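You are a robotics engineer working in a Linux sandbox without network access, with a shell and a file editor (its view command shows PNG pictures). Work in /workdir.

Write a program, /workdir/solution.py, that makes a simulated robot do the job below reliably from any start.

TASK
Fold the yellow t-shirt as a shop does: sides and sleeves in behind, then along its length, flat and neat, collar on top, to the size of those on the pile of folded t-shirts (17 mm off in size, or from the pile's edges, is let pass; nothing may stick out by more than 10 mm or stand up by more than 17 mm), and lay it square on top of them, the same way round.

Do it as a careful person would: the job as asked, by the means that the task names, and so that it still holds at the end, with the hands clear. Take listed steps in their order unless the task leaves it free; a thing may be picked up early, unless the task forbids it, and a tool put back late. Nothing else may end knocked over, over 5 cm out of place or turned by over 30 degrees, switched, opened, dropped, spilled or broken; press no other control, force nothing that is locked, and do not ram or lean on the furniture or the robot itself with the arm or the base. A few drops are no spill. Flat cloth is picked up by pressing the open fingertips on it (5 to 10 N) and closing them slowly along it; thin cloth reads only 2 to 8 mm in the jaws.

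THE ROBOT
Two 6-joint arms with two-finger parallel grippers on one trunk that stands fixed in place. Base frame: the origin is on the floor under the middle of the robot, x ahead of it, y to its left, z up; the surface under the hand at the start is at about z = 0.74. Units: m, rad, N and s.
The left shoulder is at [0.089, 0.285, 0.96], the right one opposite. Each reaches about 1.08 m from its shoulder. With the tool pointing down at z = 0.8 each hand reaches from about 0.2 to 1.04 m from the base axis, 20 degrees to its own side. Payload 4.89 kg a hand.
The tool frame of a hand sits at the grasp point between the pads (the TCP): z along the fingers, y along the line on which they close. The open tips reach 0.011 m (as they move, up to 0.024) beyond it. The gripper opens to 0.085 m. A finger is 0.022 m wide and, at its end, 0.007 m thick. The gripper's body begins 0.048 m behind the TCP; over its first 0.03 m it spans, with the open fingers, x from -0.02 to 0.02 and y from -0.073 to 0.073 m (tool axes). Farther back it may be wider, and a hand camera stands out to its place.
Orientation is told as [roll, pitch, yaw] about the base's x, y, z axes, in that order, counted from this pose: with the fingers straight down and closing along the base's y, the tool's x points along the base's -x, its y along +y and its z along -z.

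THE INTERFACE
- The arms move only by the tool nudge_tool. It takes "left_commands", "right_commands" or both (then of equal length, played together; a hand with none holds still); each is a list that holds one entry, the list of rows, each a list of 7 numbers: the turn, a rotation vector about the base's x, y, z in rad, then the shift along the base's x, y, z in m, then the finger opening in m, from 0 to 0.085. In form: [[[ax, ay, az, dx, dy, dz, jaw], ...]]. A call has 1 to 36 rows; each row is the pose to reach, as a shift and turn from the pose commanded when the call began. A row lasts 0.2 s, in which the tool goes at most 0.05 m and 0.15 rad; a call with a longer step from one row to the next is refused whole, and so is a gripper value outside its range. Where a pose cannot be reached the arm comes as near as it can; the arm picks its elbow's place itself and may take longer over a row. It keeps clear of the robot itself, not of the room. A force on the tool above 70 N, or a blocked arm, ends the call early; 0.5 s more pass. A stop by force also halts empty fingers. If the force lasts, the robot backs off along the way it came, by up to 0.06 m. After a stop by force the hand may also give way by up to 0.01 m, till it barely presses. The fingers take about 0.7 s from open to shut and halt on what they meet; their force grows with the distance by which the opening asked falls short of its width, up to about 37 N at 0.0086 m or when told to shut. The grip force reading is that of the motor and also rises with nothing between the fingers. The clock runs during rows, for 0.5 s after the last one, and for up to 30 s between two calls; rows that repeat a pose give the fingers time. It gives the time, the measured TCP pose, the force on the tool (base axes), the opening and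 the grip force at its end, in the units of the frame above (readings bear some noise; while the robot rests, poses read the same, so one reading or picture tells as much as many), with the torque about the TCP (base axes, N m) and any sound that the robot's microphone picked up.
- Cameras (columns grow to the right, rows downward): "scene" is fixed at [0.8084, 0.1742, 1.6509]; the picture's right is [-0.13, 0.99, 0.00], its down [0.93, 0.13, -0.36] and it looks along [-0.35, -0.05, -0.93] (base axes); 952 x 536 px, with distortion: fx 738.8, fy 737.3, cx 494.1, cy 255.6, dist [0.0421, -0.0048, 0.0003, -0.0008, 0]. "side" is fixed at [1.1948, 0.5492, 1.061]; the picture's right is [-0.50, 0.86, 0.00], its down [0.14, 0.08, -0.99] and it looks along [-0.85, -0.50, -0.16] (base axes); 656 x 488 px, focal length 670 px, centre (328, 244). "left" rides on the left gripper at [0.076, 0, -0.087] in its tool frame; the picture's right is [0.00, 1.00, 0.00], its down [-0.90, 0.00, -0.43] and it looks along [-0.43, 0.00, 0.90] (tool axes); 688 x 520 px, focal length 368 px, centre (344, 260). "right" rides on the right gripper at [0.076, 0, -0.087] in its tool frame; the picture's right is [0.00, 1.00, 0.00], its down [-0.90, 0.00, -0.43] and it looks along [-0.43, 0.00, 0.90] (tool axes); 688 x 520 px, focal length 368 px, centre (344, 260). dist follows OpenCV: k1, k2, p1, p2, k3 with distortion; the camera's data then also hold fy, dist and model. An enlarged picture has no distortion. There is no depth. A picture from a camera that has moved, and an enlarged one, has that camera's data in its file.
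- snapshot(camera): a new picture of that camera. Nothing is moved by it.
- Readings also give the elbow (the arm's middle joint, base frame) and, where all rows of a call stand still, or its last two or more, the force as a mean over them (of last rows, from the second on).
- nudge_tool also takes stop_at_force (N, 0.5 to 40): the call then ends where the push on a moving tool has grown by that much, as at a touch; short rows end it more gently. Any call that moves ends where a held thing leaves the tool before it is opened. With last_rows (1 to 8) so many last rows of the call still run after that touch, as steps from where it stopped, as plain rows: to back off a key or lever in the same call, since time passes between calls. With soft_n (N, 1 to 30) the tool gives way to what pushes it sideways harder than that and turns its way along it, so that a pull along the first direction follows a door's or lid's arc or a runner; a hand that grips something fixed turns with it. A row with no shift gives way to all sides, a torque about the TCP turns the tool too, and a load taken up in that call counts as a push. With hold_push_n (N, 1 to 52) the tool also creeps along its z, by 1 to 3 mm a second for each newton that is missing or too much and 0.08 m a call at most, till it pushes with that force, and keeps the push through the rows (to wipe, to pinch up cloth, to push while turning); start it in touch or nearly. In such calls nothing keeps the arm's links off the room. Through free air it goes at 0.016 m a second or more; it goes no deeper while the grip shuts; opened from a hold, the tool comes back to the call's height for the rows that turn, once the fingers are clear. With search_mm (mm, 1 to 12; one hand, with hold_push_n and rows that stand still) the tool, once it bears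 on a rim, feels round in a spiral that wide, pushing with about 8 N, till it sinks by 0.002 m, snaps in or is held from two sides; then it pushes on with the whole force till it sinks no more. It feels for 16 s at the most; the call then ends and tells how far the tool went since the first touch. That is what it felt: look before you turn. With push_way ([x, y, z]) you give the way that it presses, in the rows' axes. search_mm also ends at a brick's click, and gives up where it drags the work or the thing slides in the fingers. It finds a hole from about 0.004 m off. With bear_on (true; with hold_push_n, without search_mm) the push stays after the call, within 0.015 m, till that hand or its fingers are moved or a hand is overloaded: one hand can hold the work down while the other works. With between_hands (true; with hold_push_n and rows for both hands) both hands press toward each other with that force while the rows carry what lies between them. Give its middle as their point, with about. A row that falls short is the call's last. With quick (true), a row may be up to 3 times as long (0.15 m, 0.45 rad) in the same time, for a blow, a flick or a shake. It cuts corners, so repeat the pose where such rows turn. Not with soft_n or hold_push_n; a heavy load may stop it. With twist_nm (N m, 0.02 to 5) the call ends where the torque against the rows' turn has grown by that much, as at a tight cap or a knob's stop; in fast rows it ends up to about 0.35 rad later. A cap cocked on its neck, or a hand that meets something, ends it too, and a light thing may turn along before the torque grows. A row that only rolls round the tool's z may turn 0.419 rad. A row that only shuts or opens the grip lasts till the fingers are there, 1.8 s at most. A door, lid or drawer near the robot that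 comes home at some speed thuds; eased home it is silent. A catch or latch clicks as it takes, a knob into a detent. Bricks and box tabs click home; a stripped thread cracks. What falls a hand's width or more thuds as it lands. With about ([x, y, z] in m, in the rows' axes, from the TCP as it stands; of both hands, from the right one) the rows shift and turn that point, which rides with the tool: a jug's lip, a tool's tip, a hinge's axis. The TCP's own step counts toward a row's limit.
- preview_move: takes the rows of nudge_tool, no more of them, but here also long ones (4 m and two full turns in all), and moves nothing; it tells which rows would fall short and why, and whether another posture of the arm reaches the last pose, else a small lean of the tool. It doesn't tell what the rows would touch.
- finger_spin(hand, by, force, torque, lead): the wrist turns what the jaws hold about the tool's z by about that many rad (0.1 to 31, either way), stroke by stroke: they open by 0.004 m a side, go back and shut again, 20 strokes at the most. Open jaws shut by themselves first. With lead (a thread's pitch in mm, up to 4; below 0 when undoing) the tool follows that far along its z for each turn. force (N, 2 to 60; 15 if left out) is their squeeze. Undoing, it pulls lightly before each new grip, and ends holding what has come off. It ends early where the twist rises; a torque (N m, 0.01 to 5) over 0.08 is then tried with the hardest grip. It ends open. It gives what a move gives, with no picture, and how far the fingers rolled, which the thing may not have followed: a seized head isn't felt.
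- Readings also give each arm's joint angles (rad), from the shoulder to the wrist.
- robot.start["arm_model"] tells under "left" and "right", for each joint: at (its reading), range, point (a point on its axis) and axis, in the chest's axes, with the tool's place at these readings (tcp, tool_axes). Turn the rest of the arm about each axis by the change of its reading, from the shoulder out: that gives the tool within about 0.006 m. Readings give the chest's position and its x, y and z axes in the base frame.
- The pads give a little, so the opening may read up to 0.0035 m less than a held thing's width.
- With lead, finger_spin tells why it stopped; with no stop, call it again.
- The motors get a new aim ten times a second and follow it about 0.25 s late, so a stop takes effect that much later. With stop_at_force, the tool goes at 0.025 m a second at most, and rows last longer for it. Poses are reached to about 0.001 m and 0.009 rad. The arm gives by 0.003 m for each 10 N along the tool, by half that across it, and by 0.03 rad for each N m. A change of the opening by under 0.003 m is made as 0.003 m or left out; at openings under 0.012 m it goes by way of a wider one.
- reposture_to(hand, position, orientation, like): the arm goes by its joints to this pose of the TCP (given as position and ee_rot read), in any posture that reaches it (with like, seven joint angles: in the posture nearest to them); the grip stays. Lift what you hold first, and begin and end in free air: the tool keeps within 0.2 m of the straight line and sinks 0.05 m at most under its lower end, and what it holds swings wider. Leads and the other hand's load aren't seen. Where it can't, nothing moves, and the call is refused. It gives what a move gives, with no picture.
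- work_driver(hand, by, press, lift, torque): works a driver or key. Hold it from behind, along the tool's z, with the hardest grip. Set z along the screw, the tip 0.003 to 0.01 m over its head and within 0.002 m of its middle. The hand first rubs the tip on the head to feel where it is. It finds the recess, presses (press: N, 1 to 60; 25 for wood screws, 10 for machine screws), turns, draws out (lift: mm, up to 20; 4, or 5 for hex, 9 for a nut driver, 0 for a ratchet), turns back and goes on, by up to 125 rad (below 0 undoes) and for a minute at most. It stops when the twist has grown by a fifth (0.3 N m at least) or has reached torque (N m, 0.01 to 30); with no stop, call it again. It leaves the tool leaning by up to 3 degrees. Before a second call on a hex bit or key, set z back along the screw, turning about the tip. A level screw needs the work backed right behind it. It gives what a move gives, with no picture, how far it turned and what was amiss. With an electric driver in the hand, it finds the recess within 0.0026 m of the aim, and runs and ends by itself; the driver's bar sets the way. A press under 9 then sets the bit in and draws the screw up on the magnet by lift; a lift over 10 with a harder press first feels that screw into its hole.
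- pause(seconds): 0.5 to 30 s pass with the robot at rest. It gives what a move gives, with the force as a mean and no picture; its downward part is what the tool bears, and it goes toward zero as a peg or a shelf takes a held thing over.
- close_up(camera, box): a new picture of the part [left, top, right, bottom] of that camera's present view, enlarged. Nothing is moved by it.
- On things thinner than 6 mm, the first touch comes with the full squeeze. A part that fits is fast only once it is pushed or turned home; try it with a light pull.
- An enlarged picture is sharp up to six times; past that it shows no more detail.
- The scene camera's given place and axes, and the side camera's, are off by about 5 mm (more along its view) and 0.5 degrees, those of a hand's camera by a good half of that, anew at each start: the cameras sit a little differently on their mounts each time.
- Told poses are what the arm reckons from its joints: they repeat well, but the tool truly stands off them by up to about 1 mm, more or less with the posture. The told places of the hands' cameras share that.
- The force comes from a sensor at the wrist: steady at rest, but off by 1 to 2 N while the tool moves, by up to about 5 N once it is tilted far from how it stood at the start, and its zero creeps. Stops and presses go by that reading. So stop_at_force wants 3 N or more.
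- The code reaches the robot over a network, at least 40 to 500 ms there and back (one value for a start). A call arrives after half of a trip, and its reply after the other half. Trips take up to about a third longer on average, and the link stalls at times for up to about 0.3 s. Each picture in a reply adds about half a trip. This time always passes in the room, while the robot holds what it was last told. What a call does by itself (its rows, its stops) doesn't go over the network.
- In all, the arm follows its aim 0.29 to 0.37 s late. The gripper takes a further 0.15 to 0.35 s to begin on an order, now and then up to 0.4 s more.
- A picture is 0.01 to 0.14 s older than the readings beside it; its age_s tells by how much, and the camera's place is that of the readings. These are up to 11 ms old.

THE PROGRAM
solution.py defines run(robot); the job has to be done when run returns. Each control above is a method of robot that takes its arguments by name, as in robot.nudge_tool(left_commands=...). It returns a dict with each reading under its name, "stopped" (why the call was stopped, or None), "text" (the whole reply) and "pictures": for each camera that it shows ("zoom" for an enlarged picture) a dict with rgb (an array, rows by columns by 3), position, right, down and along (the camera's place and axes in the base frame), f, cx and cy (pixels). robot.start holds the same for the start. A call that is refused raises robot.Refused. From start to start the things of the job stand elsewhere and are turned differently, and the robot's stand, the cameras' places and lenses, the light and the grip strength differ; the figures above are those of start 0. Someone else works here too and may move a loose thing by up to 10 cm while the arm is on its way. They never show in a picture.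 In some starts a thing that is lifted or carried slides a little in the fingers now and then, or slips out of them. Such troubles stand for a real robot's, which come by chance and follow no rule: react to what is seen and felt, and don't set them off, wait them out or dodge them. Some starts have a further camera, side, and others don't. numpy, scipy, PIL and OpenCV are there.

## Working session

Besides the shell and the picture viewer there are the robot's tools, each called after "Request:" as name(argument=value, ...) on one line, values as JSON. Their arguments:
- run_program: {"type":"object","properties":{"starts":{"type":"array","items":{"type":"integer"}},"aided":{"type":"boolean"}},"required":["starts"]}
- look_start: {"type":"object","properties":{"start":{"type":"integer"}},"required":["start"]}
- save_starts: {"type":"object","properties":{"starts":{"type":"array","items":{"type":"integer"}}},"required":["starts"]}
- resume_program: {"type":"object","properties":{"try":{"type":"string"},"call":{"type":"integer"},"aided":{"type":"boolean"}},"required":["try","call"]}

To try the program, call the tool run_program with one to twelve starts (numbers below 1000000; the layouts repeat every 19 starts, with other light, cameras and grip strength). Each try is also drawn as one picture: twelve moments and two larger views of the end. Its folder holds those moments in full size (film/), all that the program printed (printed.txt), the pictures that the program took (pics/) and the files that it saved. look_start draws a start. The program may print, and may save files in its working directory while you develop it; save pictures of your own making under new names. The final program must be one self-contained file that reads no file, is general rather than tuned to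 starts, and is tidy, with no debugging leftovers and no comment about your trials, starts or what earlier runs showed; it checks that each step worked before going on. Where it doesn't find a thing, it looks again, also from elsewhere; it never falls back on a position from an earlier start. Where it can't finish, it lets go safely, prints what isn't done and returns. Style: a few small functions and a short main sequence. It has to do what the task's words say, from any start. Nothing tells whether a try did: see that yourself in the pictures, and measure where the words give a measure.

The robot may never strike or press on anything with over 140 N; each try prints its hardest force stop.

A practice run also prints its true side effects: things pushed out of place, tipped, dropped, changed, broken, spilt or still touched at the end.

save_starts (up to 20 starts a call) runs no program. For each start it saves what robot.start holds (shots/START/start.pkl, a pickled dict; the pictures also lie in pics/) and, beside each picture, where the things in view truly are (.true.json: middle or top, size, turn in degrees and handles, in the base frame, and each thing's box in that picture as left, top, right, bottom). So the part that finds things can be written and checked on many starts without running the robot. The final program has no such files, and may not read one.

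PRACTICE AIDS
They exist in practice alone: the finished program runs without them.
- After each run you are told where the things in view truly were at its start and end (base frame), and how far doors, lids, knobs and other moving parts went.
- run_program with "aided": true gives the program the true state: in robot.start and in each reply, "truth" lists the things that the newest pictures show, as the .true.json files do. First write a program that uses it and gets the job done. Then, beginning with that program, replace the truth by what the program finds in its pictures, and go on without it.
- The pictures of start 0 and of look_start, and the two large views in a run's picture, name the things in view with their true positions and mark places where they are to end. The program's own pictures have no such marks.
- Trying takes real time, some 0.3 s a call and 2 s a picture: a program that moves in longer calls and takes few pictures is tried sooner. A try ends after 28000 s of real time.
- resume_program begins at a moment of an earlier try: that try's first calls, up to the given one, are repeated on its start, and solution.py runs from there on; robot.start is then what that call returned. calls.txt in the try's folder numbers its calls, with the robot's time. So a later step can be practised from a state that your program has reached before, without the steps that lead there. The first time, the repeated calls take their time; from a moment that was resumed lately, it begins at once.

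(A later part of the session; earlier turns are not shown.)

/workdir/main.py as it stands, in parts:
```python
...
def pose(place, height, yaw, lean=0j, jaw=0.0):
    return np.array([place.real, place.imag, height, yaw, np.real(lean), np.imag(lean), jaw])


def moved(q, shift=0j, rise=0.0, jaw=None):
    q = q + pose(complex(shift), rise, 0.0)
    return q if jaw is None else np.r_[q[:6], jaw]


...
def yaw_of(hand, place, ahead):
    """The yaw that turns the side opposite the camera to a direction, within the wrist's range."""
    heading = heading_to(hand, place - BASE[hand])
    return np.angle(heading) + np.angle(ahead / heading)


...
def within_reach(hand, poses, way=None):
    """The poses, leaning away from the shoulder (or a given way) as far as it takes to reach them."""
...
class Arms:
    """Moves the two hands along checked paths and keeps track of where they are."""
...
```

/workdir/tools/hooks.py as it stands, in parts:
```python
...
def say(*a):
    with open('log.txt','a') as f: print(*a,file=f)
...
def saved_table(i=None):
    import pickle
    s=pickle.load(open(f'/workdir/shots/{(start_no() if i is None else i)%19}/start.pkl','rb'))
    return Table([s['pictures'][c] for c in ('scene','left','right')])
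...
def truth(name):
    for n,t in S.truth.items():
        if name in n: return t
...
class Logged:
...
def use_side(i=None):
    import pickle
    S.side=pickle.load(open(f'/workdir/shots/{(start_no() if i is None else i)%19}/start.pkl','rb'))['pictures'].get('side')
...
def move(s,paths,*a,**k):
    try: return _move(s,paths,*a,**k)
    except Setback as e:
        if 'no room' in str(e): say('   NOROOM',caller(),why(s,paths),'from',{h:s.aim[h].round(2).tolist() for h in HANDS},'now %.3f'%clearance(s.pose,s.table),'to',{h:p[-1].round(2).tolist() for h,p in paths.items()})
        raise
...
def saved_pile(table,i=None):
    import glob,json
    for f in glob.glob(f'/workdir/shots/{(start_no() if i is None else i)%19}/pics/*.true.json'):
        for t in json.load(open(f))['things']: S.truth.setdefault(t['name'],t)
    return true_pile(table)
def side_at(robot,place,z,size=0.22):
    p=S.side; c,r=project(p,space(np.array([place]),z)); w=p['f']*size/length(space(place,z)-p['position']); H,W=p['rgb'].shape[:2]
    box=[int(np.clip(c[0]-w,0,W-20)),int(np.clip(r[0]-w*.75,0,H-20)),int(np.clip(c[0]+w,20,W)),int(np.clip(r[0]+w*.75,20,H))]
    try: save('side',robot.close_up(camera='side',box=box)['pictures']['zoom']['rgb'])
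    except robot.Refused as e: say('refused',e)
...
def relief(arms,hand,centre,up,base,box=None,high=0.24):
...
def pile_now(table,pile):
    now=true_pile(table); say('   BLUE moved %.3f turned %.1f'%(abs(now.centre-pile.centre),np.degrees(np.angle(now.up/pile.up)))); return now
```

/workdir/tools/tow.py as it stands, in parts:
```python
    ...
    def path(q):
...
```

```bash
cd /workdir && cat tools/hooks.py tools/tow.py tools/mock2.py tools/grid.py tools/tops.py tools/piles.py tools/geo.py
```

```text
import sys,time,os,re; sys.path.insert(0,'/workdir')
import numpy as np, cv2, main
from main import *
def say(*a):
    with open('log.txt','a') as f: print(*a,file=f)
def start_no(): return int(re.findall(r'start(\d+)',os.getcwd())[-1])
def run_no(): return int(re.findall(r'runs/(\d+)',os.getcwd())[-1])
def saved_table(i=None):
    import pickle
    s=pickle.load(open(f'/workdir/shots/{(start_no() if i is None else i)%19}/start.pkl','rb'))
    return Table([s['pictures'][c] for c in ('scene','left','right')])
S=SimpleNamespace(n=0,k=0,truth={},t0=time.time())
def keep(r):
    for t in (r.get('truth') or []): S.truth[t['name']]=t
def truth(name):
    for n,t in S.truth.items():
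        if name in n: return t
def caller():
    f=sys._getframe(2); out=[]
    while f and f.f_code.co_name!='run' and len(out)<6:
        if f.f_code.co_name not in('play','move','picture','<lambda>','call'): out.append(f.f_code.co_name)
        f=f.f_back
    return '<'.join(out[:3])
class Logged:
    def __init__(s,r):
        s.r=r; s.start=r.start; s.Refused=r.Refused; keep(r.start); say('begin',time.ctime())
    def __getattr__(s,name):
        def call(**kw):
            r=getattr(s.r,name)(**kw); S.n+=1; keep(r); t=truth('yellow')
            if name=='nudge_tool':
                say(f"[{S.n} t={r.get('clock')} w={time.time()-S.t0:.0f}] {caller()}",*[f"| {h[0]} {r[h+'_position']} F{r[h+'_force']} j{r[h+'_gripper_width']}" for h in HANDS if h+'_commands' in kw],(r.get('stopped') or '')[:110])
            else: say(f'[{S.n}] {name}',kw,caller())
            if t and name!='nudge_tool': say('      K',t.get('own_corners'),'n',t.get('neck'),'top',t['top_z'],'open',t.get('lies_open'),'size',t.get('size'))
            return r
        return call
def save(name,rgb):
    S.k+=1; cv2.imwrite(f'top{S.k:02d}_{name}.png',rgb[...,::-1])
def px(grid,z):
    a=(z-grid[0,0]); return int(round(dot(a,grid[0,1]-grid[0,0])/abs(grid[0,1]-grid[0,0])**2)),int(round(dot(a,grid[1,0]-grid[0,0])/abs(grid[1,0]-grid[0,0])**2))
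_init=Shirt.__init__
def init(s,view,grid,patch):
    _init(s,view,grid,patch); im=view.copy()
    for q,m in list(zip(s.neck+s.up*PATTERN.points,s.met))[::3]: cv2.circle(im,px(grid,q),2,(0,255,0) if m>.5 else (255,0,0),-1)
    save('shirt',im[230:])
    say('   SHIRT area %.3f up %s score %.0f'%(s.area,s.face_up,s.met@PATTERN.weight),{p:(round(float(s.shows(p,1)),2),round(float(s.shows(p,-1)),2)) for p in ('neck','shoulder','sleeve','cuff','armpit','side','hem')})
Shirt.__init__=init
def tell(arms,plan):
    if plan is None: return say('   NO PLAN')
    t=arms.table; say('   PLAN cost %.2f end %s forward %.0f grips'%(plan.cost,np.round(t.local(plan.end),3),np.degrees(np.angle(np.conj(plan.forward/t.along)))),{h:(np.round(t.local(plane(q)),3),q[3:6].round(2)) for h,q in plan.grips.items()})
def side_pic(robot,name,centre,size=0.3):
    if 'side' not in robot.start['pictures'] and not getattr(S,'side',None): return
    try: _side_pic(robot,name,centre,size)
    except robot.Refused: pass
def _side_pic(robot,name,centre,size):
    p=getattr(S,'side',None) or robot.start['pictures']['side']
    c,r=project(p,space(np.array([centre]),0.76)); d=length(space(centre,0.76)-p['position']); w=p['f']*size/d
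    box=[int(max(0,c[0]-w)),int(max(0,r[0]-w/2)),int(min(p['rgb'].shape[1],c[0]+w)),int(min(p['rgb'].shape[0],r[0]+w/2))]
    save(name,robot.close_up(camera='side',box=box)['pictures']['zoom']['rgb'])
def use_side(i=None):
    import pickle
    S.side=pickle.load(open(f'/workdir/shots/{(start_no() if i is None else i)%19}/start.pkl','rb'))['pictures'].get('side')
def crossing(shirt,origin,direction):
    l=(shirt.points-origin)/direction; k=np.nonzero((abs(l.imag)<0.002)&(l.real>0))[0]
    return shirt.points[k[l.real[k].argmax()]]
def axis(shirt):
    up=unit(shirt.neck-shirt.centre); l=(shirt.points-shirt.neck)/up
    low=l[(l.real<-0.25)&(l.real>-0.38)]
    mid=-0.315+0.5j*(np.median(low.imag[low.imag>0])+np.median(low.imag[low.imag<0]))
    return shirt.neck,up*unit(-mid)
def why(arms,paths,start=None):
    rows=timed(start or arms.aim,paths); B={}; out={}
    for h in HANDS:
        span,roll,B[h]=posture(h,rows[h])
        out[h]=dict(span=span.max().round(3),roll=abs(roll).max().round(2),wall=(TABLE_DEPTH-arms.table.local(plane(B[h])).imag-RADII).min().round(3),table=((B[h][:,5:,2]-RADII[5:]).min()-TABLE_Z).round(3))
    ap=length(B['left'][:,:,None]-B['right'][:,None])-RADII[:,None]-RADII
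    return {h:{k:float(v) for k,v in o.items()} for h,o in out.items()},float(ap.min().round(3)),[int(i) for i in np.unravel_index(ap.argmin(),ap.shape)]
_easiest=main.easiest
def easiest(arms,options,costs=0):
    try: return _easiest(arms,options,costs)
    except Setback:
        rest={h:rest_pose(arms,h) for h in HANDS}
        for paths in options[:12]: say('   WHY',list(paths),why(arms,{h:p[1:] for h,p in paths.items()},{**rest,**{h:p[0] for h,p in paths.items()}}))
        raise
main.easiest=easiest
def heap_AB(shirt):
    oc=plane(np.array(truth('yellow')['own_corners'])); r=unit((oc[2]-oc[3])/(0.021+0.190j))
    H=lambda z:oc[3]+r*(z-(0.691-0.036j))
    n=len(shirt.points); bulge=dot(2*shirt.points-np.roll(shirt.points,25)-np.roll(shirt.points,-25),shirt.normals)
    out=[]
    for z in (0.706-0.071j,0.622+0.161j):
        k=np.where(abs(shirt.points-H(z))<0.03,bulge,-1).argmax(); out.append((shirt.points[k],shirt.normals[k]))
    return out
def by_AB(arms,shirt,face_up):
    A,B=heap_AB(shirt)
    return plan_lay(arms,None,[B,A],1j*unit(B[0]-A[0]),flip=not face_up,half=0.24,drop=0.34,bite=0.036,square=False,splay=0.0,footprint=[0.24j,-0.33+0.12j])

_binit=Bundle.__init__
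def binit(s,view,grid,patch,up):
    _binit(s,view,grid,patch,up); im=view.copy()
    c=[px(grid,s.place(a*s.length/2+1j*b*s.width/2)) for a,b in ((1,1),(1,-1),(-1,-1),(-1,1))]
    for q in c: cv2.circle(im,q,3,(255,0,0),-1)
    x,y=px(grid,s.centre); im=np.pad(im,((260,260),(260,260),(0,0)))[y:y+520,x:x+520]
    save('bundle',im); say('   BUNDLE %.3f x %.3f'%(s.length,s.width),'extent',np.round([s.outline.real.min(),s.outline.imag.min(),s.outline.imag.max()],3))
Bundle.__init__=binit
def true_pile(table):
    b=truth('blue'); up=1j*np.exp(1j*np.radians(b['yaw'])); up*=np.sign(dot(up,table.back))
    return SimpleNamespace(centre=complex(*b['centre'][:2]),up=up,length=0.229,width=0.189,height=0.042)
def look_at(arms,hand,place,name,high=0.30):
    way=unit(place-BASE[hand]); q=pose(place+0.06*way,high,np.angle(way),-0.0*way,OPEN)
    q=pose(place-0.0*way,high,np.angle(way),0.05*way,OPEN)
    travel(arms,{hand:q},0.2); p=arms.picture(hand); save(name,p['rgb']); return p

def oblique(arms,hand,place,name,dist=0.22,high=0.10):
    way=unit(place-BASE[hand]); q=pose(place-dist*0.45*way,high,np.angle(way),0.75*way,OPEN)
    try: travel(arms,{hand:q},0.2)
    except Setback as e: return say('   no oblique',e)
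    p=arms.picture(hand); save(name,p['rgb'][:340]); return p
_move=Arms.move
def move(s,paths,*a,**k):
    try: return _move(s,paths,*a,**k)
    except Setback as e:
        if 'no room' in str(e): say('   NOROOM',caller(),why(s,paths),'from',{h:s.aim[h].round(2).tolist() for h in HANDS},'now %.3f'%clearance(s.pose,s.table),'to',{h:p[-1].round(2).tolist() for h,p in paths.items()})
        raise
Arms.move=move
def saved_pile(table,i=None):
    import glob,json
    for f in glob.glob(f'/workdir/shots/{(start_no() if i is None else i)%19}/pics/*.true.json'):
        for t in json.load(open(f))['things']: S.truth.setdefault(t['name'],t)
    return true_pile(table)
def side_at(robot,place,z,size=0.22):
    p=S.side; c,r=project(p,space(np.array([place]),z)); w=p['f']*size/length(space(place,z)-p['position']); H,W=p['rgb'].shape[:2]
    box=[int(np.clip(c[0]-w,0,W-20)),int(np.clip(r[0]-w*.75,0,H-20)),int(np.clip(c[0]+w,20,W)),int(np.clip(r[0]+w*.75,20,H))]
    try: save('side',robot.close_up(camera='side',box=box)['pictures']['zoom']['rgb'])
    except robot.Refused as e: say('refused',e)
def old_view(run,numbers,table,height):
    import geo
    grid=table.place(np.add.outer(np.arange(0.9,-0.1,-0.001),1j*np.arange(-0.08,0.72,0.001)))
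    view=top_view([geo.loadpic(f) for f in numbers],grid,height)
    return view,grid,largest_patch(is_yellow(view),grid)
def pile_view(arms,hand,pile,height=0.06):
    way=unit(pile.centre-BASE[hand]); travel(arms,{hand:pose(pile.centre-0.03*way,0.27,np.angle(way),0.2*way,OPEN)}); p=arms.picture(hand)
    grid=pile.centre+pile.up*np.add.outer(np.arange(0.2,-0.2,-0.0007),1j*np.arange(0.2,-0.2,-0.0007))
    im=top_view([p],grid,height); c=[px(grid,pile.centre+pile.up*(a*.1145+1j*b*.0945)) for a,b in ((1,1),(1,-1),(-1,-1),(-1,1))]
    cv2.polylines(im,[np.array(c)],True,(255,0,0),1); save('onpile',im)
    b=truth('blue'); say('   BLUE moved %.3f'%abs(complex(*b['centre'][:2])-pile.centre),'yellow',truth('yellow')['centre'],truth('yellow')['top_z'])
def sweep(pictures,grid,low,high,step=0.0015,win=7):
    hs=np.arange(low,high,step); score=[]
    for h in hs:
        V=[]
        for p in pictures:
            g=cv2.remap(p['rgb'].astype(np.float32).sum(2),*project(p,space(grid,TABLE_Z+h)),cv2.INTER_LINEAR)
            g=cv2.GaussianBlur(g,(0,0),0.8)-cv2.GaussianBlur(g,(0,0),3); V.append(g/np.sqrt(cv2.GaussianBlur(g*g,(0,0),win/2)+0.3))
        score.append(cv2.GaussianBlur(sum(a*b for a,b in zip(V,V[1:])),(0,0),win/2))
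    score=np.array(score); return hs[score.argmax(0)],score.max(0)/(len(pictures)-1)
def relief(arms,hand,centre,up,base,box=None,high=0.24):
    way=unit(centre-BASE[hand]); P=[]
    for s in (-1,0,1):
        travel(arms,{hand:pose(centre+0.015*way+0.045j*s*way,high+base,np.angle(way),0.05*way,OPEN)}); P.append(arms.picture(hand))
    grid=centre+up*np.add.outer(np.arange(0.16,-0.16,-0.001),1j*np.arange(0.16,-0.16,-0.001))
    H,c=sweep(P,grid,base-0.01,base+0.07); H=cv2.medianBlur((H-base).astype(np.float32),5)
    im=cv2.remap(P[1]['rgb'],*project(P[1],space(grid,TABLE_Z+base+0.02)),cv2.INTER_LINEAR)
    m=largest_patch(is_yellow(im),grid).filled; inner=cv2.erode(m.astype(np.uint8),np.ones((13,13)))>0
    col=cv2.applyColorMap(np.clip(H/0.05*255,0,255).astype(np.uint8),cv2.COLORMAP_JET)[...,::-1].copy(); col[~m]=255
    if box is not None: cv2.polylines(im,[np.array([px(grid,box.centre+box.up*(a*.1145+1j*b*.0945)) for a,b in ((1,1),(1,-1),(-1,-1),(-1,1))])],True,(255,0,0),1)
    save('relief',np.hstack([im,col])); say('   RELIEF mm 10/50/90/99:',np.round(1000*np.percentile(H[inner],[10,50,90,99])),'true top %.3f'%(truth('yellow')['top_z']-0.74-base))
def pile_now(table,pile):
    now=true_pile(table); say('   BLUE moved %.3f turned %.1f'%(abs(now.centre-pile.centre),np.degrees(np.angle(now.up/pile.up)))); return now
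from hooks import *
def towed(hand,grip,heading0,place,height,heading,trail=0.0):
    turn=Rotation.from_rotvec(trail*space(1j*heading))*Rotation.from_rotvec(np.angle(heading/heading0)*UP)
    return pose_at(hand,space(place,height),turn.as_matrix()@tool_frames(grip)[1][0],0.0)
def pivot(axle,h0,h1,L):
    a=np.angle(h1/h0); n=1+int(abs(a)/0.3)
    return [(axle+L*h0*np.exp(1j*a*k/n),h0*np.exp(1j*a*k/n)) for k in range(1,n+1)]
def tow_test(robot,arms,b,pile,local,final,high,bite,L=0.13,trail=0.0,hand='left',runup=0.3):
    h0=b.up*local; edge=b.edge_toward(local); half=abs(edge-b.centre); hf=pile.up*local
    hc=hf*np.exp(1j*final)
    end=pile.centre+(half-bite)*hf; axle_end=end-L*hf; options=[]
    def path(q):
        axle=plane(q)-L*h0; mid=axle_end-runup*hc; h1=unit(mid-axle) if abs(mid-axle)>0.06 else hc
        low=pivot(axle,h0,h1,L)+[(mid+L*h1,h1)]+pivot(mid,h1,hc,L)
        P=[moved(q,0,0.015,0)]+[towed(hand,q,h0,z,0.018,h) for z,h in low]
        top=axle_end+L*hc
        Q=[towed(hand,q,h0,top-d*hc,h,hc,trail) for d,h in ((0.24,0.6*high),(0.2,high),(0.13,high+0.01))]
        R=[towed(hand,q,h0,top-d*hc,h,hc,trail) for d,h in ((0.07,high+0.005),(0.0,0.065))]
        T=[towed(hand,q,h0,z,0.06,h,trail) for z,h in pivot(axle_end,hc,hf,L)]+[towed(hand,q,h0,end,0.05,hf,trail)]
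        return P,Q,R,T
    for q in edge_grips(hand,edge,h0,bite,0j,0.012):
        options.append({hand:[q]+sum(path(moved(q,-(bite+0.012)/2*h0,jaw=0.0)),[])})
    q=options[main.easiest(arms,options)][hand][0]
    pinch(arms,{hand:q},{hand:h0})
    for part in path(arms.pose[hand]):
        arms.move({hand:part},0.03); side_at(robot,plane(arms.pose[hand])-0.05*hc,0.79,0.2)
    let_go(arms,{hand:0.02*hf}); pile_view(arms,hand,pile); side_at(robot,pile.centre,0.79,0.16)
import sys,os,pickle,glob,json; sys.path[:0]=['/workdir/tools','/workdir']
import numpy as np, geo
from base import ik,Rot,R0,norm,HANDS
class Mock:
    class Refused(Exception): pass
    def __init__(s,i,pics):
        s.start=pickle.load(open(f'/workdir/shots/{i%19}/start.pkl','rb')); s.st=dict(s.start); s.pics=pics; s.k=0
        s.start['truth']=[t for f in glob.glob(f'/workdir/shots/{i%19}/pics/*.true.json') for t in json.load(open(f))['things']]
        s.p={h:np.array(s.start[h+'_position']) for h in HANDS}; s.R={h:R0 for h in HANDS}; s.st['stopped']=None
    def nudge_tool(s,**kw):
        for h in HANDS:
            if h+'_commands' not in kw: continue
            rows=np.array(kw[h+'_commands'][0]); n=len(rows); assert 0<n<=36
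            P=s.p[h]+rows[:,3:6]; R=Rot.from_rotvec(rows[:,:3]).as_matrix()@s.R[h]
            dp=norm(np.diff(np.vstack([s.p[h],P]),axis=0)); RR=np.concatenate([s.R[h][None],R])
            dr=Rot.from_matrix(RR[1:]@RR[:-1].transpose(0,2,1)).magnitude(); q=3 if kw.get('quick') else 1
            assert dp.max()<=0.05*q and dr.max()<=0.15*q,(dp.max(),dr.max())
            k=ik(h,P,R)
            if k['D'].max()>0.812 or abs(k['q6']).max()>3.0: print('   REACH',h,k['D'].max(),abs(k['q6']).max())
            s.p[h],s.R[h]=P[-1],R[-1]
            s.st[h+'_position']=P[-1].round(4).tolist(); s.st[h+'_ee_rot']=Rot.from_matrix(R[-1]@R0.T).as_euler('xyz').tolist(); s.st[h+'_gripper_width']=max(rows[-1,6],0.004)
        s.st['clock']=round(s.st['clock']+0.2*n+0.7,1)
        return dict(s.st)
    def snapshot(s,camera):
        p=geo.loadpic(s.pics[s.k%len(s.pics)]); s.k+=1
        return dict(s.st,pictures={camera:p})
    def close_up(s,camera,box): return dict(s.st,pictures={'zoom':{'rgb':np.zeros((9,9,3),np.uint8)}})
    def pause(s,seconds): return dict(s.st)
if __name__=='__main__':
    st=int(sys.argv[1]); d=f'/tmp/runs/999_start{st}'; os.makedirs(d,exist_ok=True)
    pics=[os.path.abspath(f) for a in sys.argv[2:] for f in sorted(glob.glob('/workdir/runs/'+a)) if '/000_' not in f]
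    os.chdir(d); open('log.txt','w')
    import solution
    m=Mock(st,pics); solution.run(m); print('clock',m.st['clock']); os.system(r'grep -v "^\[" log.txt | grep -v "   K " | grep -v "^right_\|^left_\|^chest\|^clock" | cut -c1-600')
import sys,glob,cv2,numpy as np,os
H=int(sys.argv[1]); rows=[]
for d in sorted(glob.glob('runs/'+sys.argv[2]),key=lambda d:(d.split('_')[0],int(d.split('start')[1]))):
    ims=[]
    for f in sorted(f for p in (sys.argv[3] if len(sys.argv)>3 else 'top*.png').split(',') for f in glob.glob(d+'/'+p)):
        im=cv2.imread(f); im=cv2.resize(im,(int(im.shape[1]*H/im.shape[0]),H),interpolation=cv2.INTER_AREA)
        cv2.putText(im,d[5:].replace('_start','s')+' '+os.path.basename(f)[:-4].replace('top',''),(4,14),0,0.45,(0,0,255),1); ims.append(im)
    n=int(sys.argv[4]) if len(sys.argv)>4 else 99
    rows+=[np.hstack(ims[i:i+n]) for i in range(0,len(ims),n)]
W=max(r.shape[1] for r in rows)
cv2.imwrite('viz/a.jpg',np.vstack([np.pad(r,((0,0),(0,W-r.shape[1]),(0,0))) for r in rows]),[1,88])
import sys,glob; sys.path.insert(0,'/workdir/tools')
import cv2,numpy as np,os
H=int(sys.argv[1]); n=int(sys.argv[3]); ims=[]
for pat in sys.argv[2].split(','):
  for f in sorted(glob.glob('runs/'+pat)):
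    im=cv2.imread(f); im=cv2.resize(im,(int(im.shape[1]*H/im.shape[0]),H),interpolation=cv2.INTER_AREA)
    t=f.split('/'); cv2.putText(im,t[1].replace('_start','s')+' '+os.path.basename(f)[:-4],(4,14),0,0.5,(0,0,255),1); ims.append(im)
R=[np.hstack(ims[i:i+n]) for i in range(0,len(ims),n)]; W=max(r.shape[1] for r in R)
cv2.imwrite('viz/a.jpg',np.vstack([np.pad(r,((0,0),(0,W-r.shape[1]),(0,0))) for r in R]),[1,88])
import sys,glob,json,pickle,re; sys.path[:0]=['/workdir/tools','/workdir']
from main import *
def pile_truth(i):
    out={}
    for f in glob.glob(f'/workdir/shots/{i}/pics/*.true.json'):
        for t in json.load(open(f))['things']: out[t['name']]=t
    return out
if __name__=='__main__':
  for i in range(19):
    s=pickle.load(open(f'shots/{i}/start.pkl','rb')); T=Table([s['pictures'][c] for c in ('scene','left','right')])
    t=pile_truth(i); b=t.get('folded blue t-shirt'); y=t['yellow t-shirt']
    lb={h:np.round(T.local(BASE[h]),2) for h in HANDS}
    if not b: print(i,'no pile',lb,list(t)); continue
    c=complex(*b['centre'][:2]); up=1j*np.exp(1j*np.radians(b['yaw'])); up*=np.sign(dot(up,T.back))
    h=min(HANDS,key=lambda h:abs(c-BASE[h]))
    print(i,lb,'pile',np.round(T.local(c),3),'turn %.0f'%np.degrees(np.angle(up/T.back)),h,'centre %.2f collar %.2f fold %.2f'%tuple(abs(c+k*up-BASE[h]) for k in (0,.115,-.115)),'angle to arm %.0f'%np.degrees(np.angle(up/(c-BASE[h]))),'other %.2f'%abs(c-BASE[OTHER[h]]),'heap',np.round(T.local(complex(*y['centre'][:2])),2))
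import numpy as np, cv2, pickle, json
def project(p, P):
    d=np.asarray(P,float)-np.asarray(p['position'])
    z=d@np.asarray(p['along']); x=d@np.asarray(p['right'])/z; y=d@np.asarray(p['down'])/z
    if p.get('dist') is not None:
        k1,k2,p1,p2,k3=p['dist']; r2=np.minimum(x*x+y*y,1.5); g=1+k1*r2+k2*r2*r2+k3*r2**3
        x,y=x*g+2*p1*x*y+p2*(r2+2*x*x), y*g+p1*(r2+2*y*y)+2*p2*x*y
    u=p['f']*x+p['cx']; v=p.get('fy',p['f'])*y+p['cy']
    return np.stack([np.where(z>0.02,u,-1e4),np.where(z>0.02,v,-1e4)],-1)
def ortho(p,x0,x1,y0,y1,res,z=0.74):
    # image: up=+x, left=+y
    xs=np.arange(x1,x0,-res); ys=np.arange(y1,y0,-res)
    X,Y=np.meshgrid(xs,ys,indexing='ij')
    uv=project(p,np.stack([X,Y,np.full_like(X,z)],-1)).astype(np.float32)
    im=cv2.remap(p['rgb'],uv[...,0],uv[...,1],cv2.INTER_LINEAR)
    h,w=p['rgb'].shape[:2]
    ok=(uv[...,0]>=0)&(uv[...,0]<w-1)&(uv[...,1]>=0)&(uv[...,1]<h-1)
    return im,ok
def loadpic(path):
    p=json.load(open(path[:-4]+'.json')); p['rgb']=cv2.imread(path)[:,:,::-1].copy()
    for k in ('position','right','down','along'): p[k]=np.array(p[k])
    return p
def rays(p,uv):
    uv=np.asarray(uv,float); x=(uv[...,0]-p['cx'])/p['f']; y=(uv[...,1]-p['cy'])/p.get('fy',p['f'])
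    if p.get('dist') is not None:
        q=cv2.undistortPoints(np.stack([x,y],-1).reshape(-1,1,2),np.eye(3),np.array(p['dist'],float)).reshape(uv.shape); x,y=q[...,0],q[...,1]
    return x[...,None]*p['right']+y[...,None]*p['down']+p['along']
def hit(p,uv,z=0.74):
    d=rays(p,uv); return p['position']+d*((z-p['position'][2])/d[...,2])[...,None]
```

```bash
cd /workdir && ls runs/022* runs/019_start15 && cat shots/15/pics/000_scene.true.json | head -120; nproc; free -g
```

```text
runs/019_start15:
calls.txt
film
film.png
log.txt
pics
printed.txt
solution.py
top01_shirt.png
top02_shirt.png
top03_shirt.png
top04_bundle.png
top05_bundle.png
top06_bundle.png
top07_obl.png
top08_side.png
top09_pile.png
top10_obl.png

runs/022_start15:
calls.txt
film
film.png
log.txt
pics
printed.txt
solution.py
top01_side.png
top02_side.png
top03_side.png
top04_side.png
top05_onpile.png
top06_relief.png
{"time_s": 0.0, "things": [{"name": "yellow t-shirt", "centre": [0.617, 0.132, 0.766], "corners": [[0.58, 0.243, 0.745], [0.517, 0.137, 0.771], [0.602, -0.002, 0.747], [0.726, 0.169, 0.748]], "top_z": 0.813, "own_corners": [[0.622, 0.114, 0.741], [0.649, 0.176, 0.741], [0.665, 0.214, 0.745], [0.597, 0.035, 0.741]], "lies_open": 0.24, "neck": [0.71, 0.2, 0.741], "box": [454, 219, 598, 424]}, {"name": "folded blue t-shirt", "centre": [0.882, 0.325, 0.771], "size": [0.189, 0.229, 0.021], "yaw": -151.0, "tilt": 0, "foot_top_z": [0.761, 0.782], "box": [526, 16, 714, 187]}, {"name": "folded green t-shirt", "centre": [0.889, 0.318, 0.75], "size": [0.189, 0.229, 0.021], "yaw": -153.0, "tilt": 0, "foot_top_z": [0.738, 0.762], "box": [582, 78, 715, 191]}]}2
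               total        used        free      shared  buff/cache   available
Mem:               3           0           3           0           0           3
Swap:              0           0           0
```

View /workdir/start0/pics/000_scene.png

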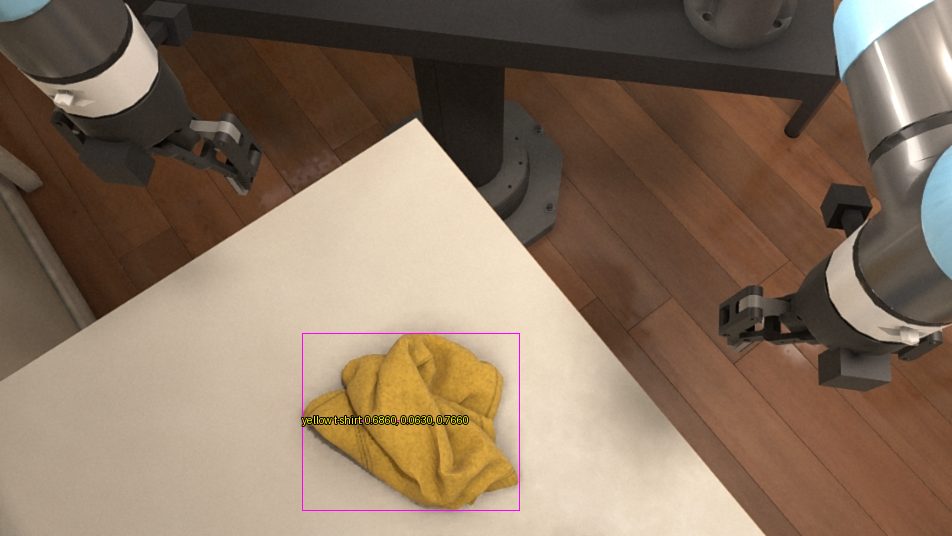

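```bash
cd /workdir && python3 tools/grid.py 400 '022_start15' 'top*.png' 3 && cat runs/022_start15/log.txt | cut -c1-260; cat runs/022_start15/printed.txt | tail -5
```

```text
begin Sat Dec 26 06:07:31 2026
[1 t=157.3 w=251]  | l [0.8353, 0.2996, 0.8888] F[0.0, 0.5, -0.7] j0.0044 
[2] close_up {'camera': 'side', 'box': [48, 241, 346, 464]} side_at
      K [[0.85, 0.244, 0.828], [0.816, 0.208, 0.767], [0.775, 0.264, 0.776], [0.825, 0.281, 0.827]] n [0.856, 0.21, 0.798] top 0.893 open 0.21 size None
[3 t=159.0 w=284]  | l [0.9001, 0.3355, 0.8893] F[-0.7, 0.6, -0.7] j0.0044 
[4] close_up {'camera': 'side', 'box': [8, 237, 292, 450]} side_at
      K [[0.908, 0.276, 0.832], [0.849, 0.228, 0.798], [0.81, 0.283, 0.813], [0.882, 0.313, 0.834]] n [0.908, 0.24, 0.804] top 0.893 open 0.24 size None
[5 t=160.7 w=319]  | l [0.9351, 0.3548, 0.823] F[-1.3, 0.2, 1.0] j0.0048 
[6] close_up {'camera': 'side', 'box': [0, 235, 265, 443]} side_at
      K [[0.934, 0.29, 0.794], [0.867, 0.239, 0.79], [0.844, 0.302, 0.808], [0.91, 0.329, 0.792]] n [0.929, 0.242, 0.785] top 0.829 open 0.27 size None
[7 t=162.4 w=347] let_go | l [0.9362, 0.3547, 0.8228] F[-0.4, 0.6, 0.7] j0.0196 
[8 t=164.0 w=365] let_go | l [0.9542, 0.3672, 0.9125] F[-0.4, 0.3, -0.8] j0.0196 
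[9] close_up {'camera': 'side', 'box': [21, 256, 244, 424]} side_at
      K [[0.933, 0.29, 0.794], [0.867, 0.239, 0.79], [0.842, 0.301, 0.807], [0.908, 0.326, 0.794]] n [0.929, 0.241, 0.784] top 0.828 open 0.29 size None
[10 t=166.8 w=376] travel<pile_view | l [0.8468, 0.3293, 1.0338] F[-0.2, 0.6, 0.1] j0.0852 | r [0.4068, -0.6565, 1.0839] F[0.0, 0.0, 0.0] j0.0852 
[11] snapshot {'camera': 'left'} pile_view
      K [[0.933, 0.29, 0.794], [0.867, 0.239, 0.79], [0.842, 0.301, 0.807], [0.908, 0.326, 0.794]] n [0.929, 0.241, 0.784] top 0.828 open 0.29 size None
   BLUE moved 0.000 yellow [0.865, 0.32, 0.795] 0.828
   BLUE moved 0.000 turned -0.0
[12 t=169.3 w=380] travel<relief | l [0.8906, 0.2784, 1.0465] F[-0.3, 1.2, -0.1] j0.0852 | r [0.4063, -0.6571, 1.084] F[0.4, 0.1, -0.4] j0.0852 
[13] snapshot {'camera': 'left'} relief
      K [[0.933, 0.29, 0.794], [0.867, 0.239, 0.79], [0.842, 0.301, 0.807], [0.908, 0.326, 0.794]] n [0.929, 0.241, 0.784] top 0.828 open 0.29 size None
[14 t=171.4 w=383] travel<relief | l [0.896, 0.3221, 1.0467] F[0.3, 0.8, 0.1] j0.0852 | r [0.4066, -0.6568, 1.084] F[-0.3, 0.0, -0.1] j0.0852 
[15] snapshot {'camera': 'left'} relief
      K [[0.933, 0.29, 0.794], [0.867, 0.239, 0.79], [0.842, 0.301, 0.807], [0.908, 0.326, 0.794]] n [0.929, 0.241, 0.784] top 0.828 open 0.29 size None
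[16 t=172.7 w=386] travel<relief | l [0.9006, 0.3666, 1.0468] F[-0.1, 0.4, -0.1] j0.0852 | r [0.4063, -0.657, 1.084] F[0.1, -0.3, 0.1] j0.0852 
[17] snapshot {'camera': 'left'} relief
      K [[0.933, 0.29, 0.794], [0.867, 0.239, 0.79], [0.842, 0.301, 0.807], [0.908, 0.326, 0.794]] n [0.929, 0.241, 0.784] top 0.828 open 0.29 size None
   RELIEF mm 10/50/90/99: [15. 24. 38. 69.] true top 0.046
```

View /workdir/viz/a.jpg

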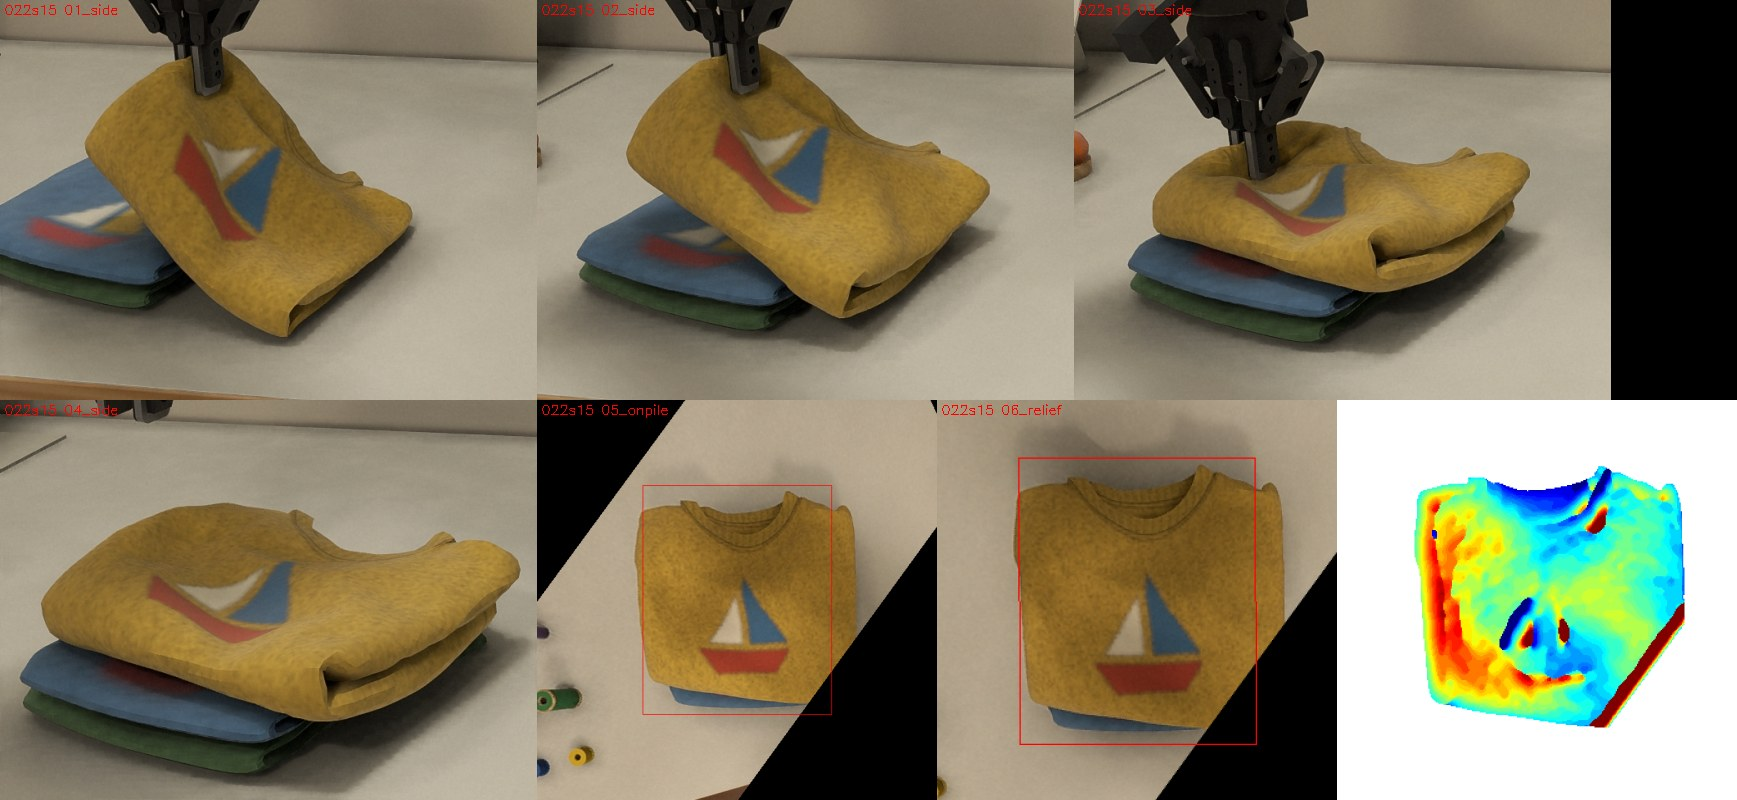

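```bash
cd /workdir && tail -22 runs/022_start15/calls.txt | cut -c1-150; cat > solution.py <<'EOF'
import sys; sys.path.insert(0,'/workdir/tools')
from tow import *
def pat(arms,hand,place,along,top,force,jaw=0.05):
    ahead=1j*along*np.sign(dot(1j*along,place-BASE[hand]))
    q=pose(place,top+0.015,yaw_of(hand,place,ahead),0j,jaw)
    q=within_reach(hand,q,ahead)[0]
    arms.move({hand:[moved(q,rise=0.02),q]})
    arms.move({hand:[moved(q,rise=0.044-q[2])]},0.005,stop_at_force=force)
    say('   pat at h=%.4f'%arms.pose[hand][2],'top',truth('yellow')['top_z'])
    return q
def run(robot):
    robot=Logged(robot); use_side(); arms=Arms(robot,saved_table()); pile=saved_pile(arms.table); hand='left'
    hf=1j*pile.up*np.sign(dot(1j*pile.up,arms.table.along))
    for k,(a,b) in enumerate(((0.075,-0.02),(0.075,-0.07),(0.075,0.05))):
        q=pat(arms,hand,pile.centre+a*hf+b*pile.up,pile.up,0.09,6)
        side_at(robot,pile.centre,0.79,0.16)
        arms.move({hand:[moved(q,rise=0.03)]},0.02)
        side_at(robot,pile.centre,0.79,0.16)
    now=pile_now(arms.table,pile); relief(arms,hand,now.centre,now.up,0.042,now)
EOF
```

```text
60 138.4 s snapshot
61 144.1 s nudge_tool
62 145.8 s nudge_tool
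63 147.8 s nudge_tool
64 154.8 s nudge_tool
65 157.3 s nudge_tool
66 157.5 s close_up
67 159.0 s nudge_tool
68 159.2 s close_up
69 160.7 s nudge_tool
70 160.9 s close_up
71 162.4 s nudge_tool
72 164.0 s nudge_tool
73 164.1 s close_up
74 166.8 s nudge_tool
75 167.0 s snapshot
76 169.3 s nudge_tool
77 169.4 s snapshot
78 171.4 s nudge_tool
79 171.6 s snapshot
80 172.7 s nudge_tool
81 172.9 s snapshot
```

Request:
resume_program(try="022_start15", call=74, aided=true)

```text
start 15: the program ran to its end; ended at 195 s after 21 calls; force stops 0; side effects: none; picture: runs/023_start15/film.png
truly, at the start (base frame, m): yellow t-shirt middle [0.617, 0.132, 0.766], its own corners (two of the hem, then the upper outer ends) [[0.622, 0.114, 0.741], [0.649, 0.176, 0.741], [0.665, 0.214, 0.745], [0.597, 0.035, 0.741]], the middle of its top edge [0.71, 0.2, 0.741], 24% lying open; folded blue t-shirt middle [0.882, 0.325, 0.771], turned -151.0 degrees; folded green t-shirt middle [0.889, 0.318, 0.75], turned -153.0 degrees
truly, at the end (base frame, m): yellow t-shirt middle [0.865, 0.32, 0.793], its own corners (two of the hem, then the upper outer ends) [[0.932, 0.29, 0.793], [0.867, 0.239, 0.79], [0.842, 0.301, 0.807], [0.904, 0.324, 0.795]], the middle of its top edge [0.93, 0.241, 0.783], 29% lying open; folded blue t-shirt middle [0.882, 0.325, 0.771], turned -151.0 degrees; folded green t-shirt middle [0.889, 0.318, 0.75], turned -153.0 degrees; cotton reel middle [1.025, 0.522, 0.758], turned 45.0 degrees; needle case middle [1.093, 0.47, 0.768], turned 45.0 degrees; plastic bobbin middle [0.977, 0.574, 0.746], turned 45.0 degrees; cotton reel middle [1.066, 0.563, 0.758], turned 45.0 degrees; brass thimble middle [1.128, 0.519, 0.751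], turned 45.0 degrees; plastic bobbin middle [1.017, 0.614, 0.746], turned 45.0 degrees; felt pincushion middle [1.192, 0.442, 0.758], turned -149.0 degrees; cotton reel middle [1.103, 0.609, 0.758], turned 45.0 degrees; plastic bobbin middle [1.053, 0.657, 0.746], turned 45.0 degrees
```

```bash
cd /workdir && python3 tools/grid.py 330 '023_start15' 'top*.png' 4 && cat runs/023_start15/log.txt | cut -c1-220
```

```text
begin Sat Dec 26 06:20:17 2026
[1 t=169.0 w=402] pat | l [0.9381, 0.3785, 0.8698] F[-0.7, 0.8, 0.8] j0.0496 
[2 t=172.4 w=438] pat | l [0.938, 0.3786, 0.8109] F[-0.9, 0.3, 3.9] j0.05 
   pat at h=0.0440 top 0.813
[3] close_up {'camera': 'side', 'box': [21, 256, 244, 424]} side_at
      K [[0.932, 0.29, 0.794], [0.867, 0.239, 0.79], [0.842, 0.301, 0.807], [0.905, 0.325, 0.795]] n [0.929, 0.242, 0.785] top 0.813 open 0.29 size None
[4 t=174.5 w=480]  | l [0.9383, 0.3787, 0.8999] F[-0.3, 0.6, -0.1] j0.0496 
[5] close_up {'camera': 'side', 'box': [21, 256, 244, 424]} side_at
      K [[0.932, 0.289, 0.793], [0.867, 0.239, 0.79], [0.842, 0.301, 0.807], [0.905, 0.324, 0.795]] n [0.929, 0.241, 0.784] top 0.814 open 0.29 size None
[6 t=176.1 w=485] pat | l [0.9142, 0.423, 0.8701] F[-0.1, 0.5, -0.2] j0.0496 
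[7 t=179.5 w=511] pat | l [0.9145, 0.4225, 0.8104] F[-1.1, 0.6, 3.2] j0.05 
   pat at h=0.0440 top 0.814
[8] close_up {'camera': 'side', 'box': [21, 256, 244, 424]} side_at
      K [[0.933, 0.29, 0.794], [0.867, 0.239, 0.79], [0.842, 0.301, 0.807], [0.905, 0.324, 0.795]] n [0.929, 0.241, 0.784] top 0.814 open 0.29 size None
[9 t=181.6 w=528]  | l [0.9139, 0.4224, 0.8998] F[-0.5, 0.8, -0.6] j0.0496 
[10] close_up {'camera': 'side', 'box': [21, 256, 244, 424]} side_at
      K [[0.932, 0.289, 0.793], [0.867, 0.239, 0.79], [0.842, 0.301, 0.807], [0.905, 0.324, 0.795]] n [0.929, 0.241, 0.784] top 0.814 open 0.29 size None
[11 t=183.2 w=532] pat | l [0.9704, 0.3155, 0.87] F[-0.6, 0.4, 0.3] j0.0496 
[12 t=186.6 w=551] pat | l [0.9699, 0.3157, 0.8101] F[-0.5, 0.4, 3.0] j0.05 
   pat at h=0.0440 top 0.814
[13] close_up {'camera': 'side', 'box': [21, 256, 244, 424]} side_at
      K [[0.933, 0.291, 0.792], [0.867, 0.239, 0.79], [0.843, 0.301, 0.807], [0.904, 0.324, 0.794]] n [0.931, 0.241, 0.785] top 0.814 open 0.29 size None
[14 t=188.7 w=569]  | l [0.9698, 0.3164, 0.8993] F[-0.3, 0.7, 0.5] j0.0496 
[15] close_up {'camera': 'side', 'box': [21, 256, 244, 424]} side_at
      K [[0.932, 0.29, 0.793], [0.867, 0.239, 0.79], [0.842, 0.301, 0.807], [0.904, 0.324, 0.795]] n [0.93, 0.241, 0.783] top 0.814 open 0.29 size None
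   BLUE moved 0.000 turned -0.0
[16 t=190.9 w=575] travel<relief | l [0.8909, 0.2785, 1.0467] F[0.0, 0.4, -0.2] j0.0852 | r [0.4064, -0.6575, 1.0844] F[-0.1, -0.1, 0.2] j0.0852 
[17] snapshot {'camera': 'left'} relief
      K [[0.932, 0.29, 0.793], [0.867, 0.239, 0.79], [0.842, 0.301, 0.807], [0.904, 0.324, 0.795]] n [0.93, 0.241, 0.783] top 0.814 open 0.29 size None
[18 t=192.3 w=579] travel<relief | l [0.8963, 0.3233, 1.0472] F[-0.6, 0.9, -0.3] j0.0852 | r [0.4067, -0.6573, 1.0844] F[0.3, -0.3, -0.1] j0.0852 
[19] snapshot {'camera': 'left'} relief
      K [[0.932, 0.29, 0.793], [0.867, 0.239, 0.79], [0.842, 0.301, 0.807], [0.904, 0.324, 0.795]] n [0.93, 0.241, 0.783] top 0.814 open 0.29 size None
[20 t=194.4 w=583] travel<relief | l [0.9011, 0.3662, 1.0469] F[-0.8, 0.8, 0.3] j0.0852 | r [0.4062, -0.6576, 1.0844] F[0.1, 0.1, -0.3] j0.0852 
[21] snapshot {'camera': 'left'} relief
      K [[0.932, 0.29, 0.793], [0.867, 0.239, 0.79], [0.842, 0.301, 0.807], [0.904, 0.324, 0.795]] n [0.93, 0.241, 0.783] top 0.814 open 0.29 size None
   RELIEF mm 10/50/90/99: [14. 22. 27. 69.] true top 0.032
```

View /workdir/viz/a.jpg

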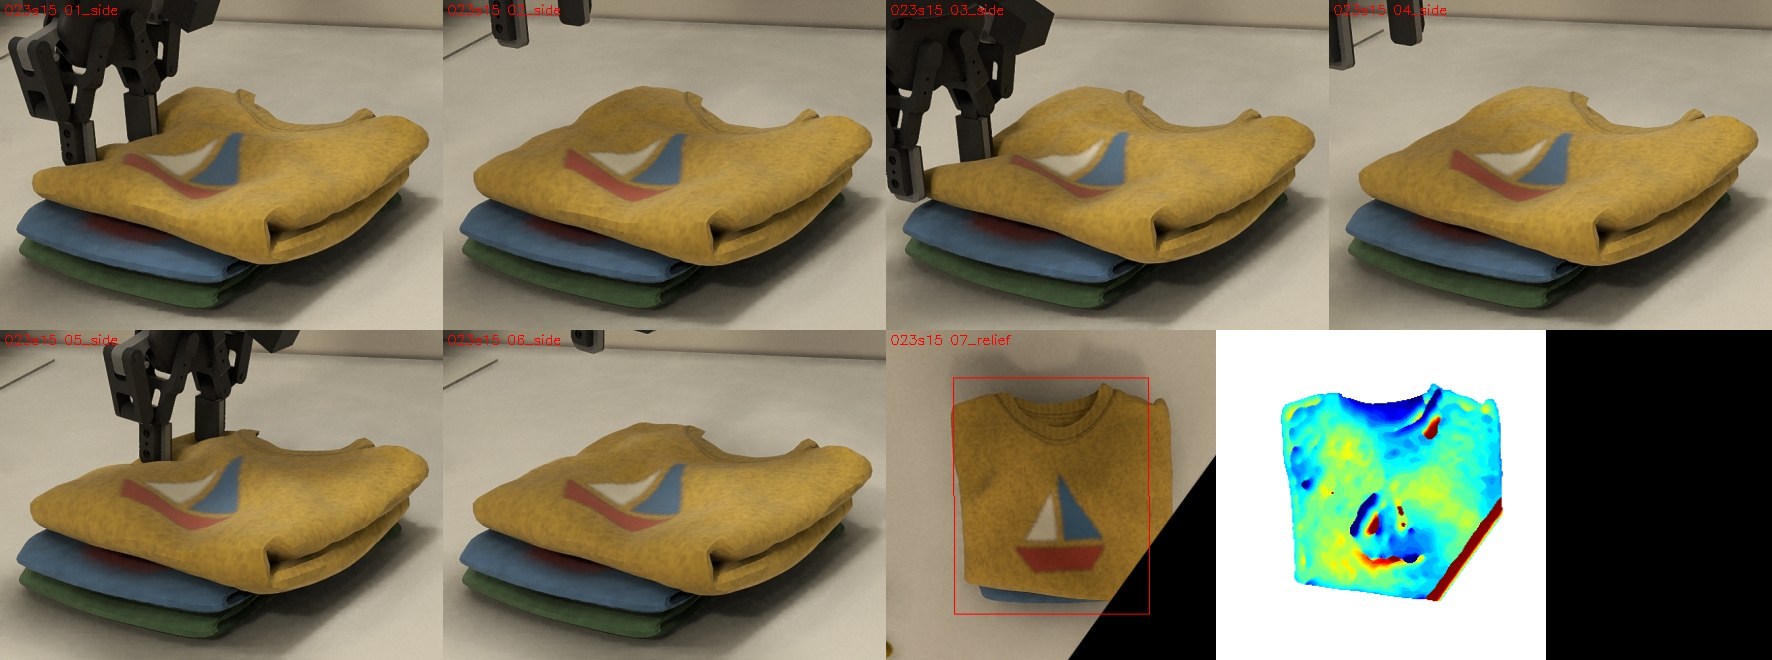

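```bash
cd /workdir; ls runs | tr '\n' ' '; python3 tools/grid.py 290 '019_*' 'top*shirt.png,top*bundle.png'; python3 -c "
import cv2; print(cv2.imread('/workdir/viz/a.jpg').shape)"
```

```text
002_start0 003_start0 003_start1 003_start14 003_start18 003_start2 003_start3 003_start4 003_start5 003_start6 003_start7 003_start8 003_start9 004_start0 004_start1 004_start15 004_start2 004_start3 004_start4 005_start0 005_start1 005_start15 005_start2 005_start3 005_start4 006_start3 007_start3 008_start3 009_start3 010_start3 011_start0 011_start1 011_start3 011_start4 011_start5 011_start6 012_start0 013_start0 014_start0 015_start0 016_start0 017_start0 017_start19 017_start22 017_start3 017_start38 017_start41 018_start0 018_start1 018_start14 018_start15 018_start19 018_start38 019_start0 019_start1 019_start14 019_start15 019_start19 019_start38 020_start15 021_start15 022_start15 023_start15 (1740, 2375, 3)
```

View /workdir/viz/a.jpg

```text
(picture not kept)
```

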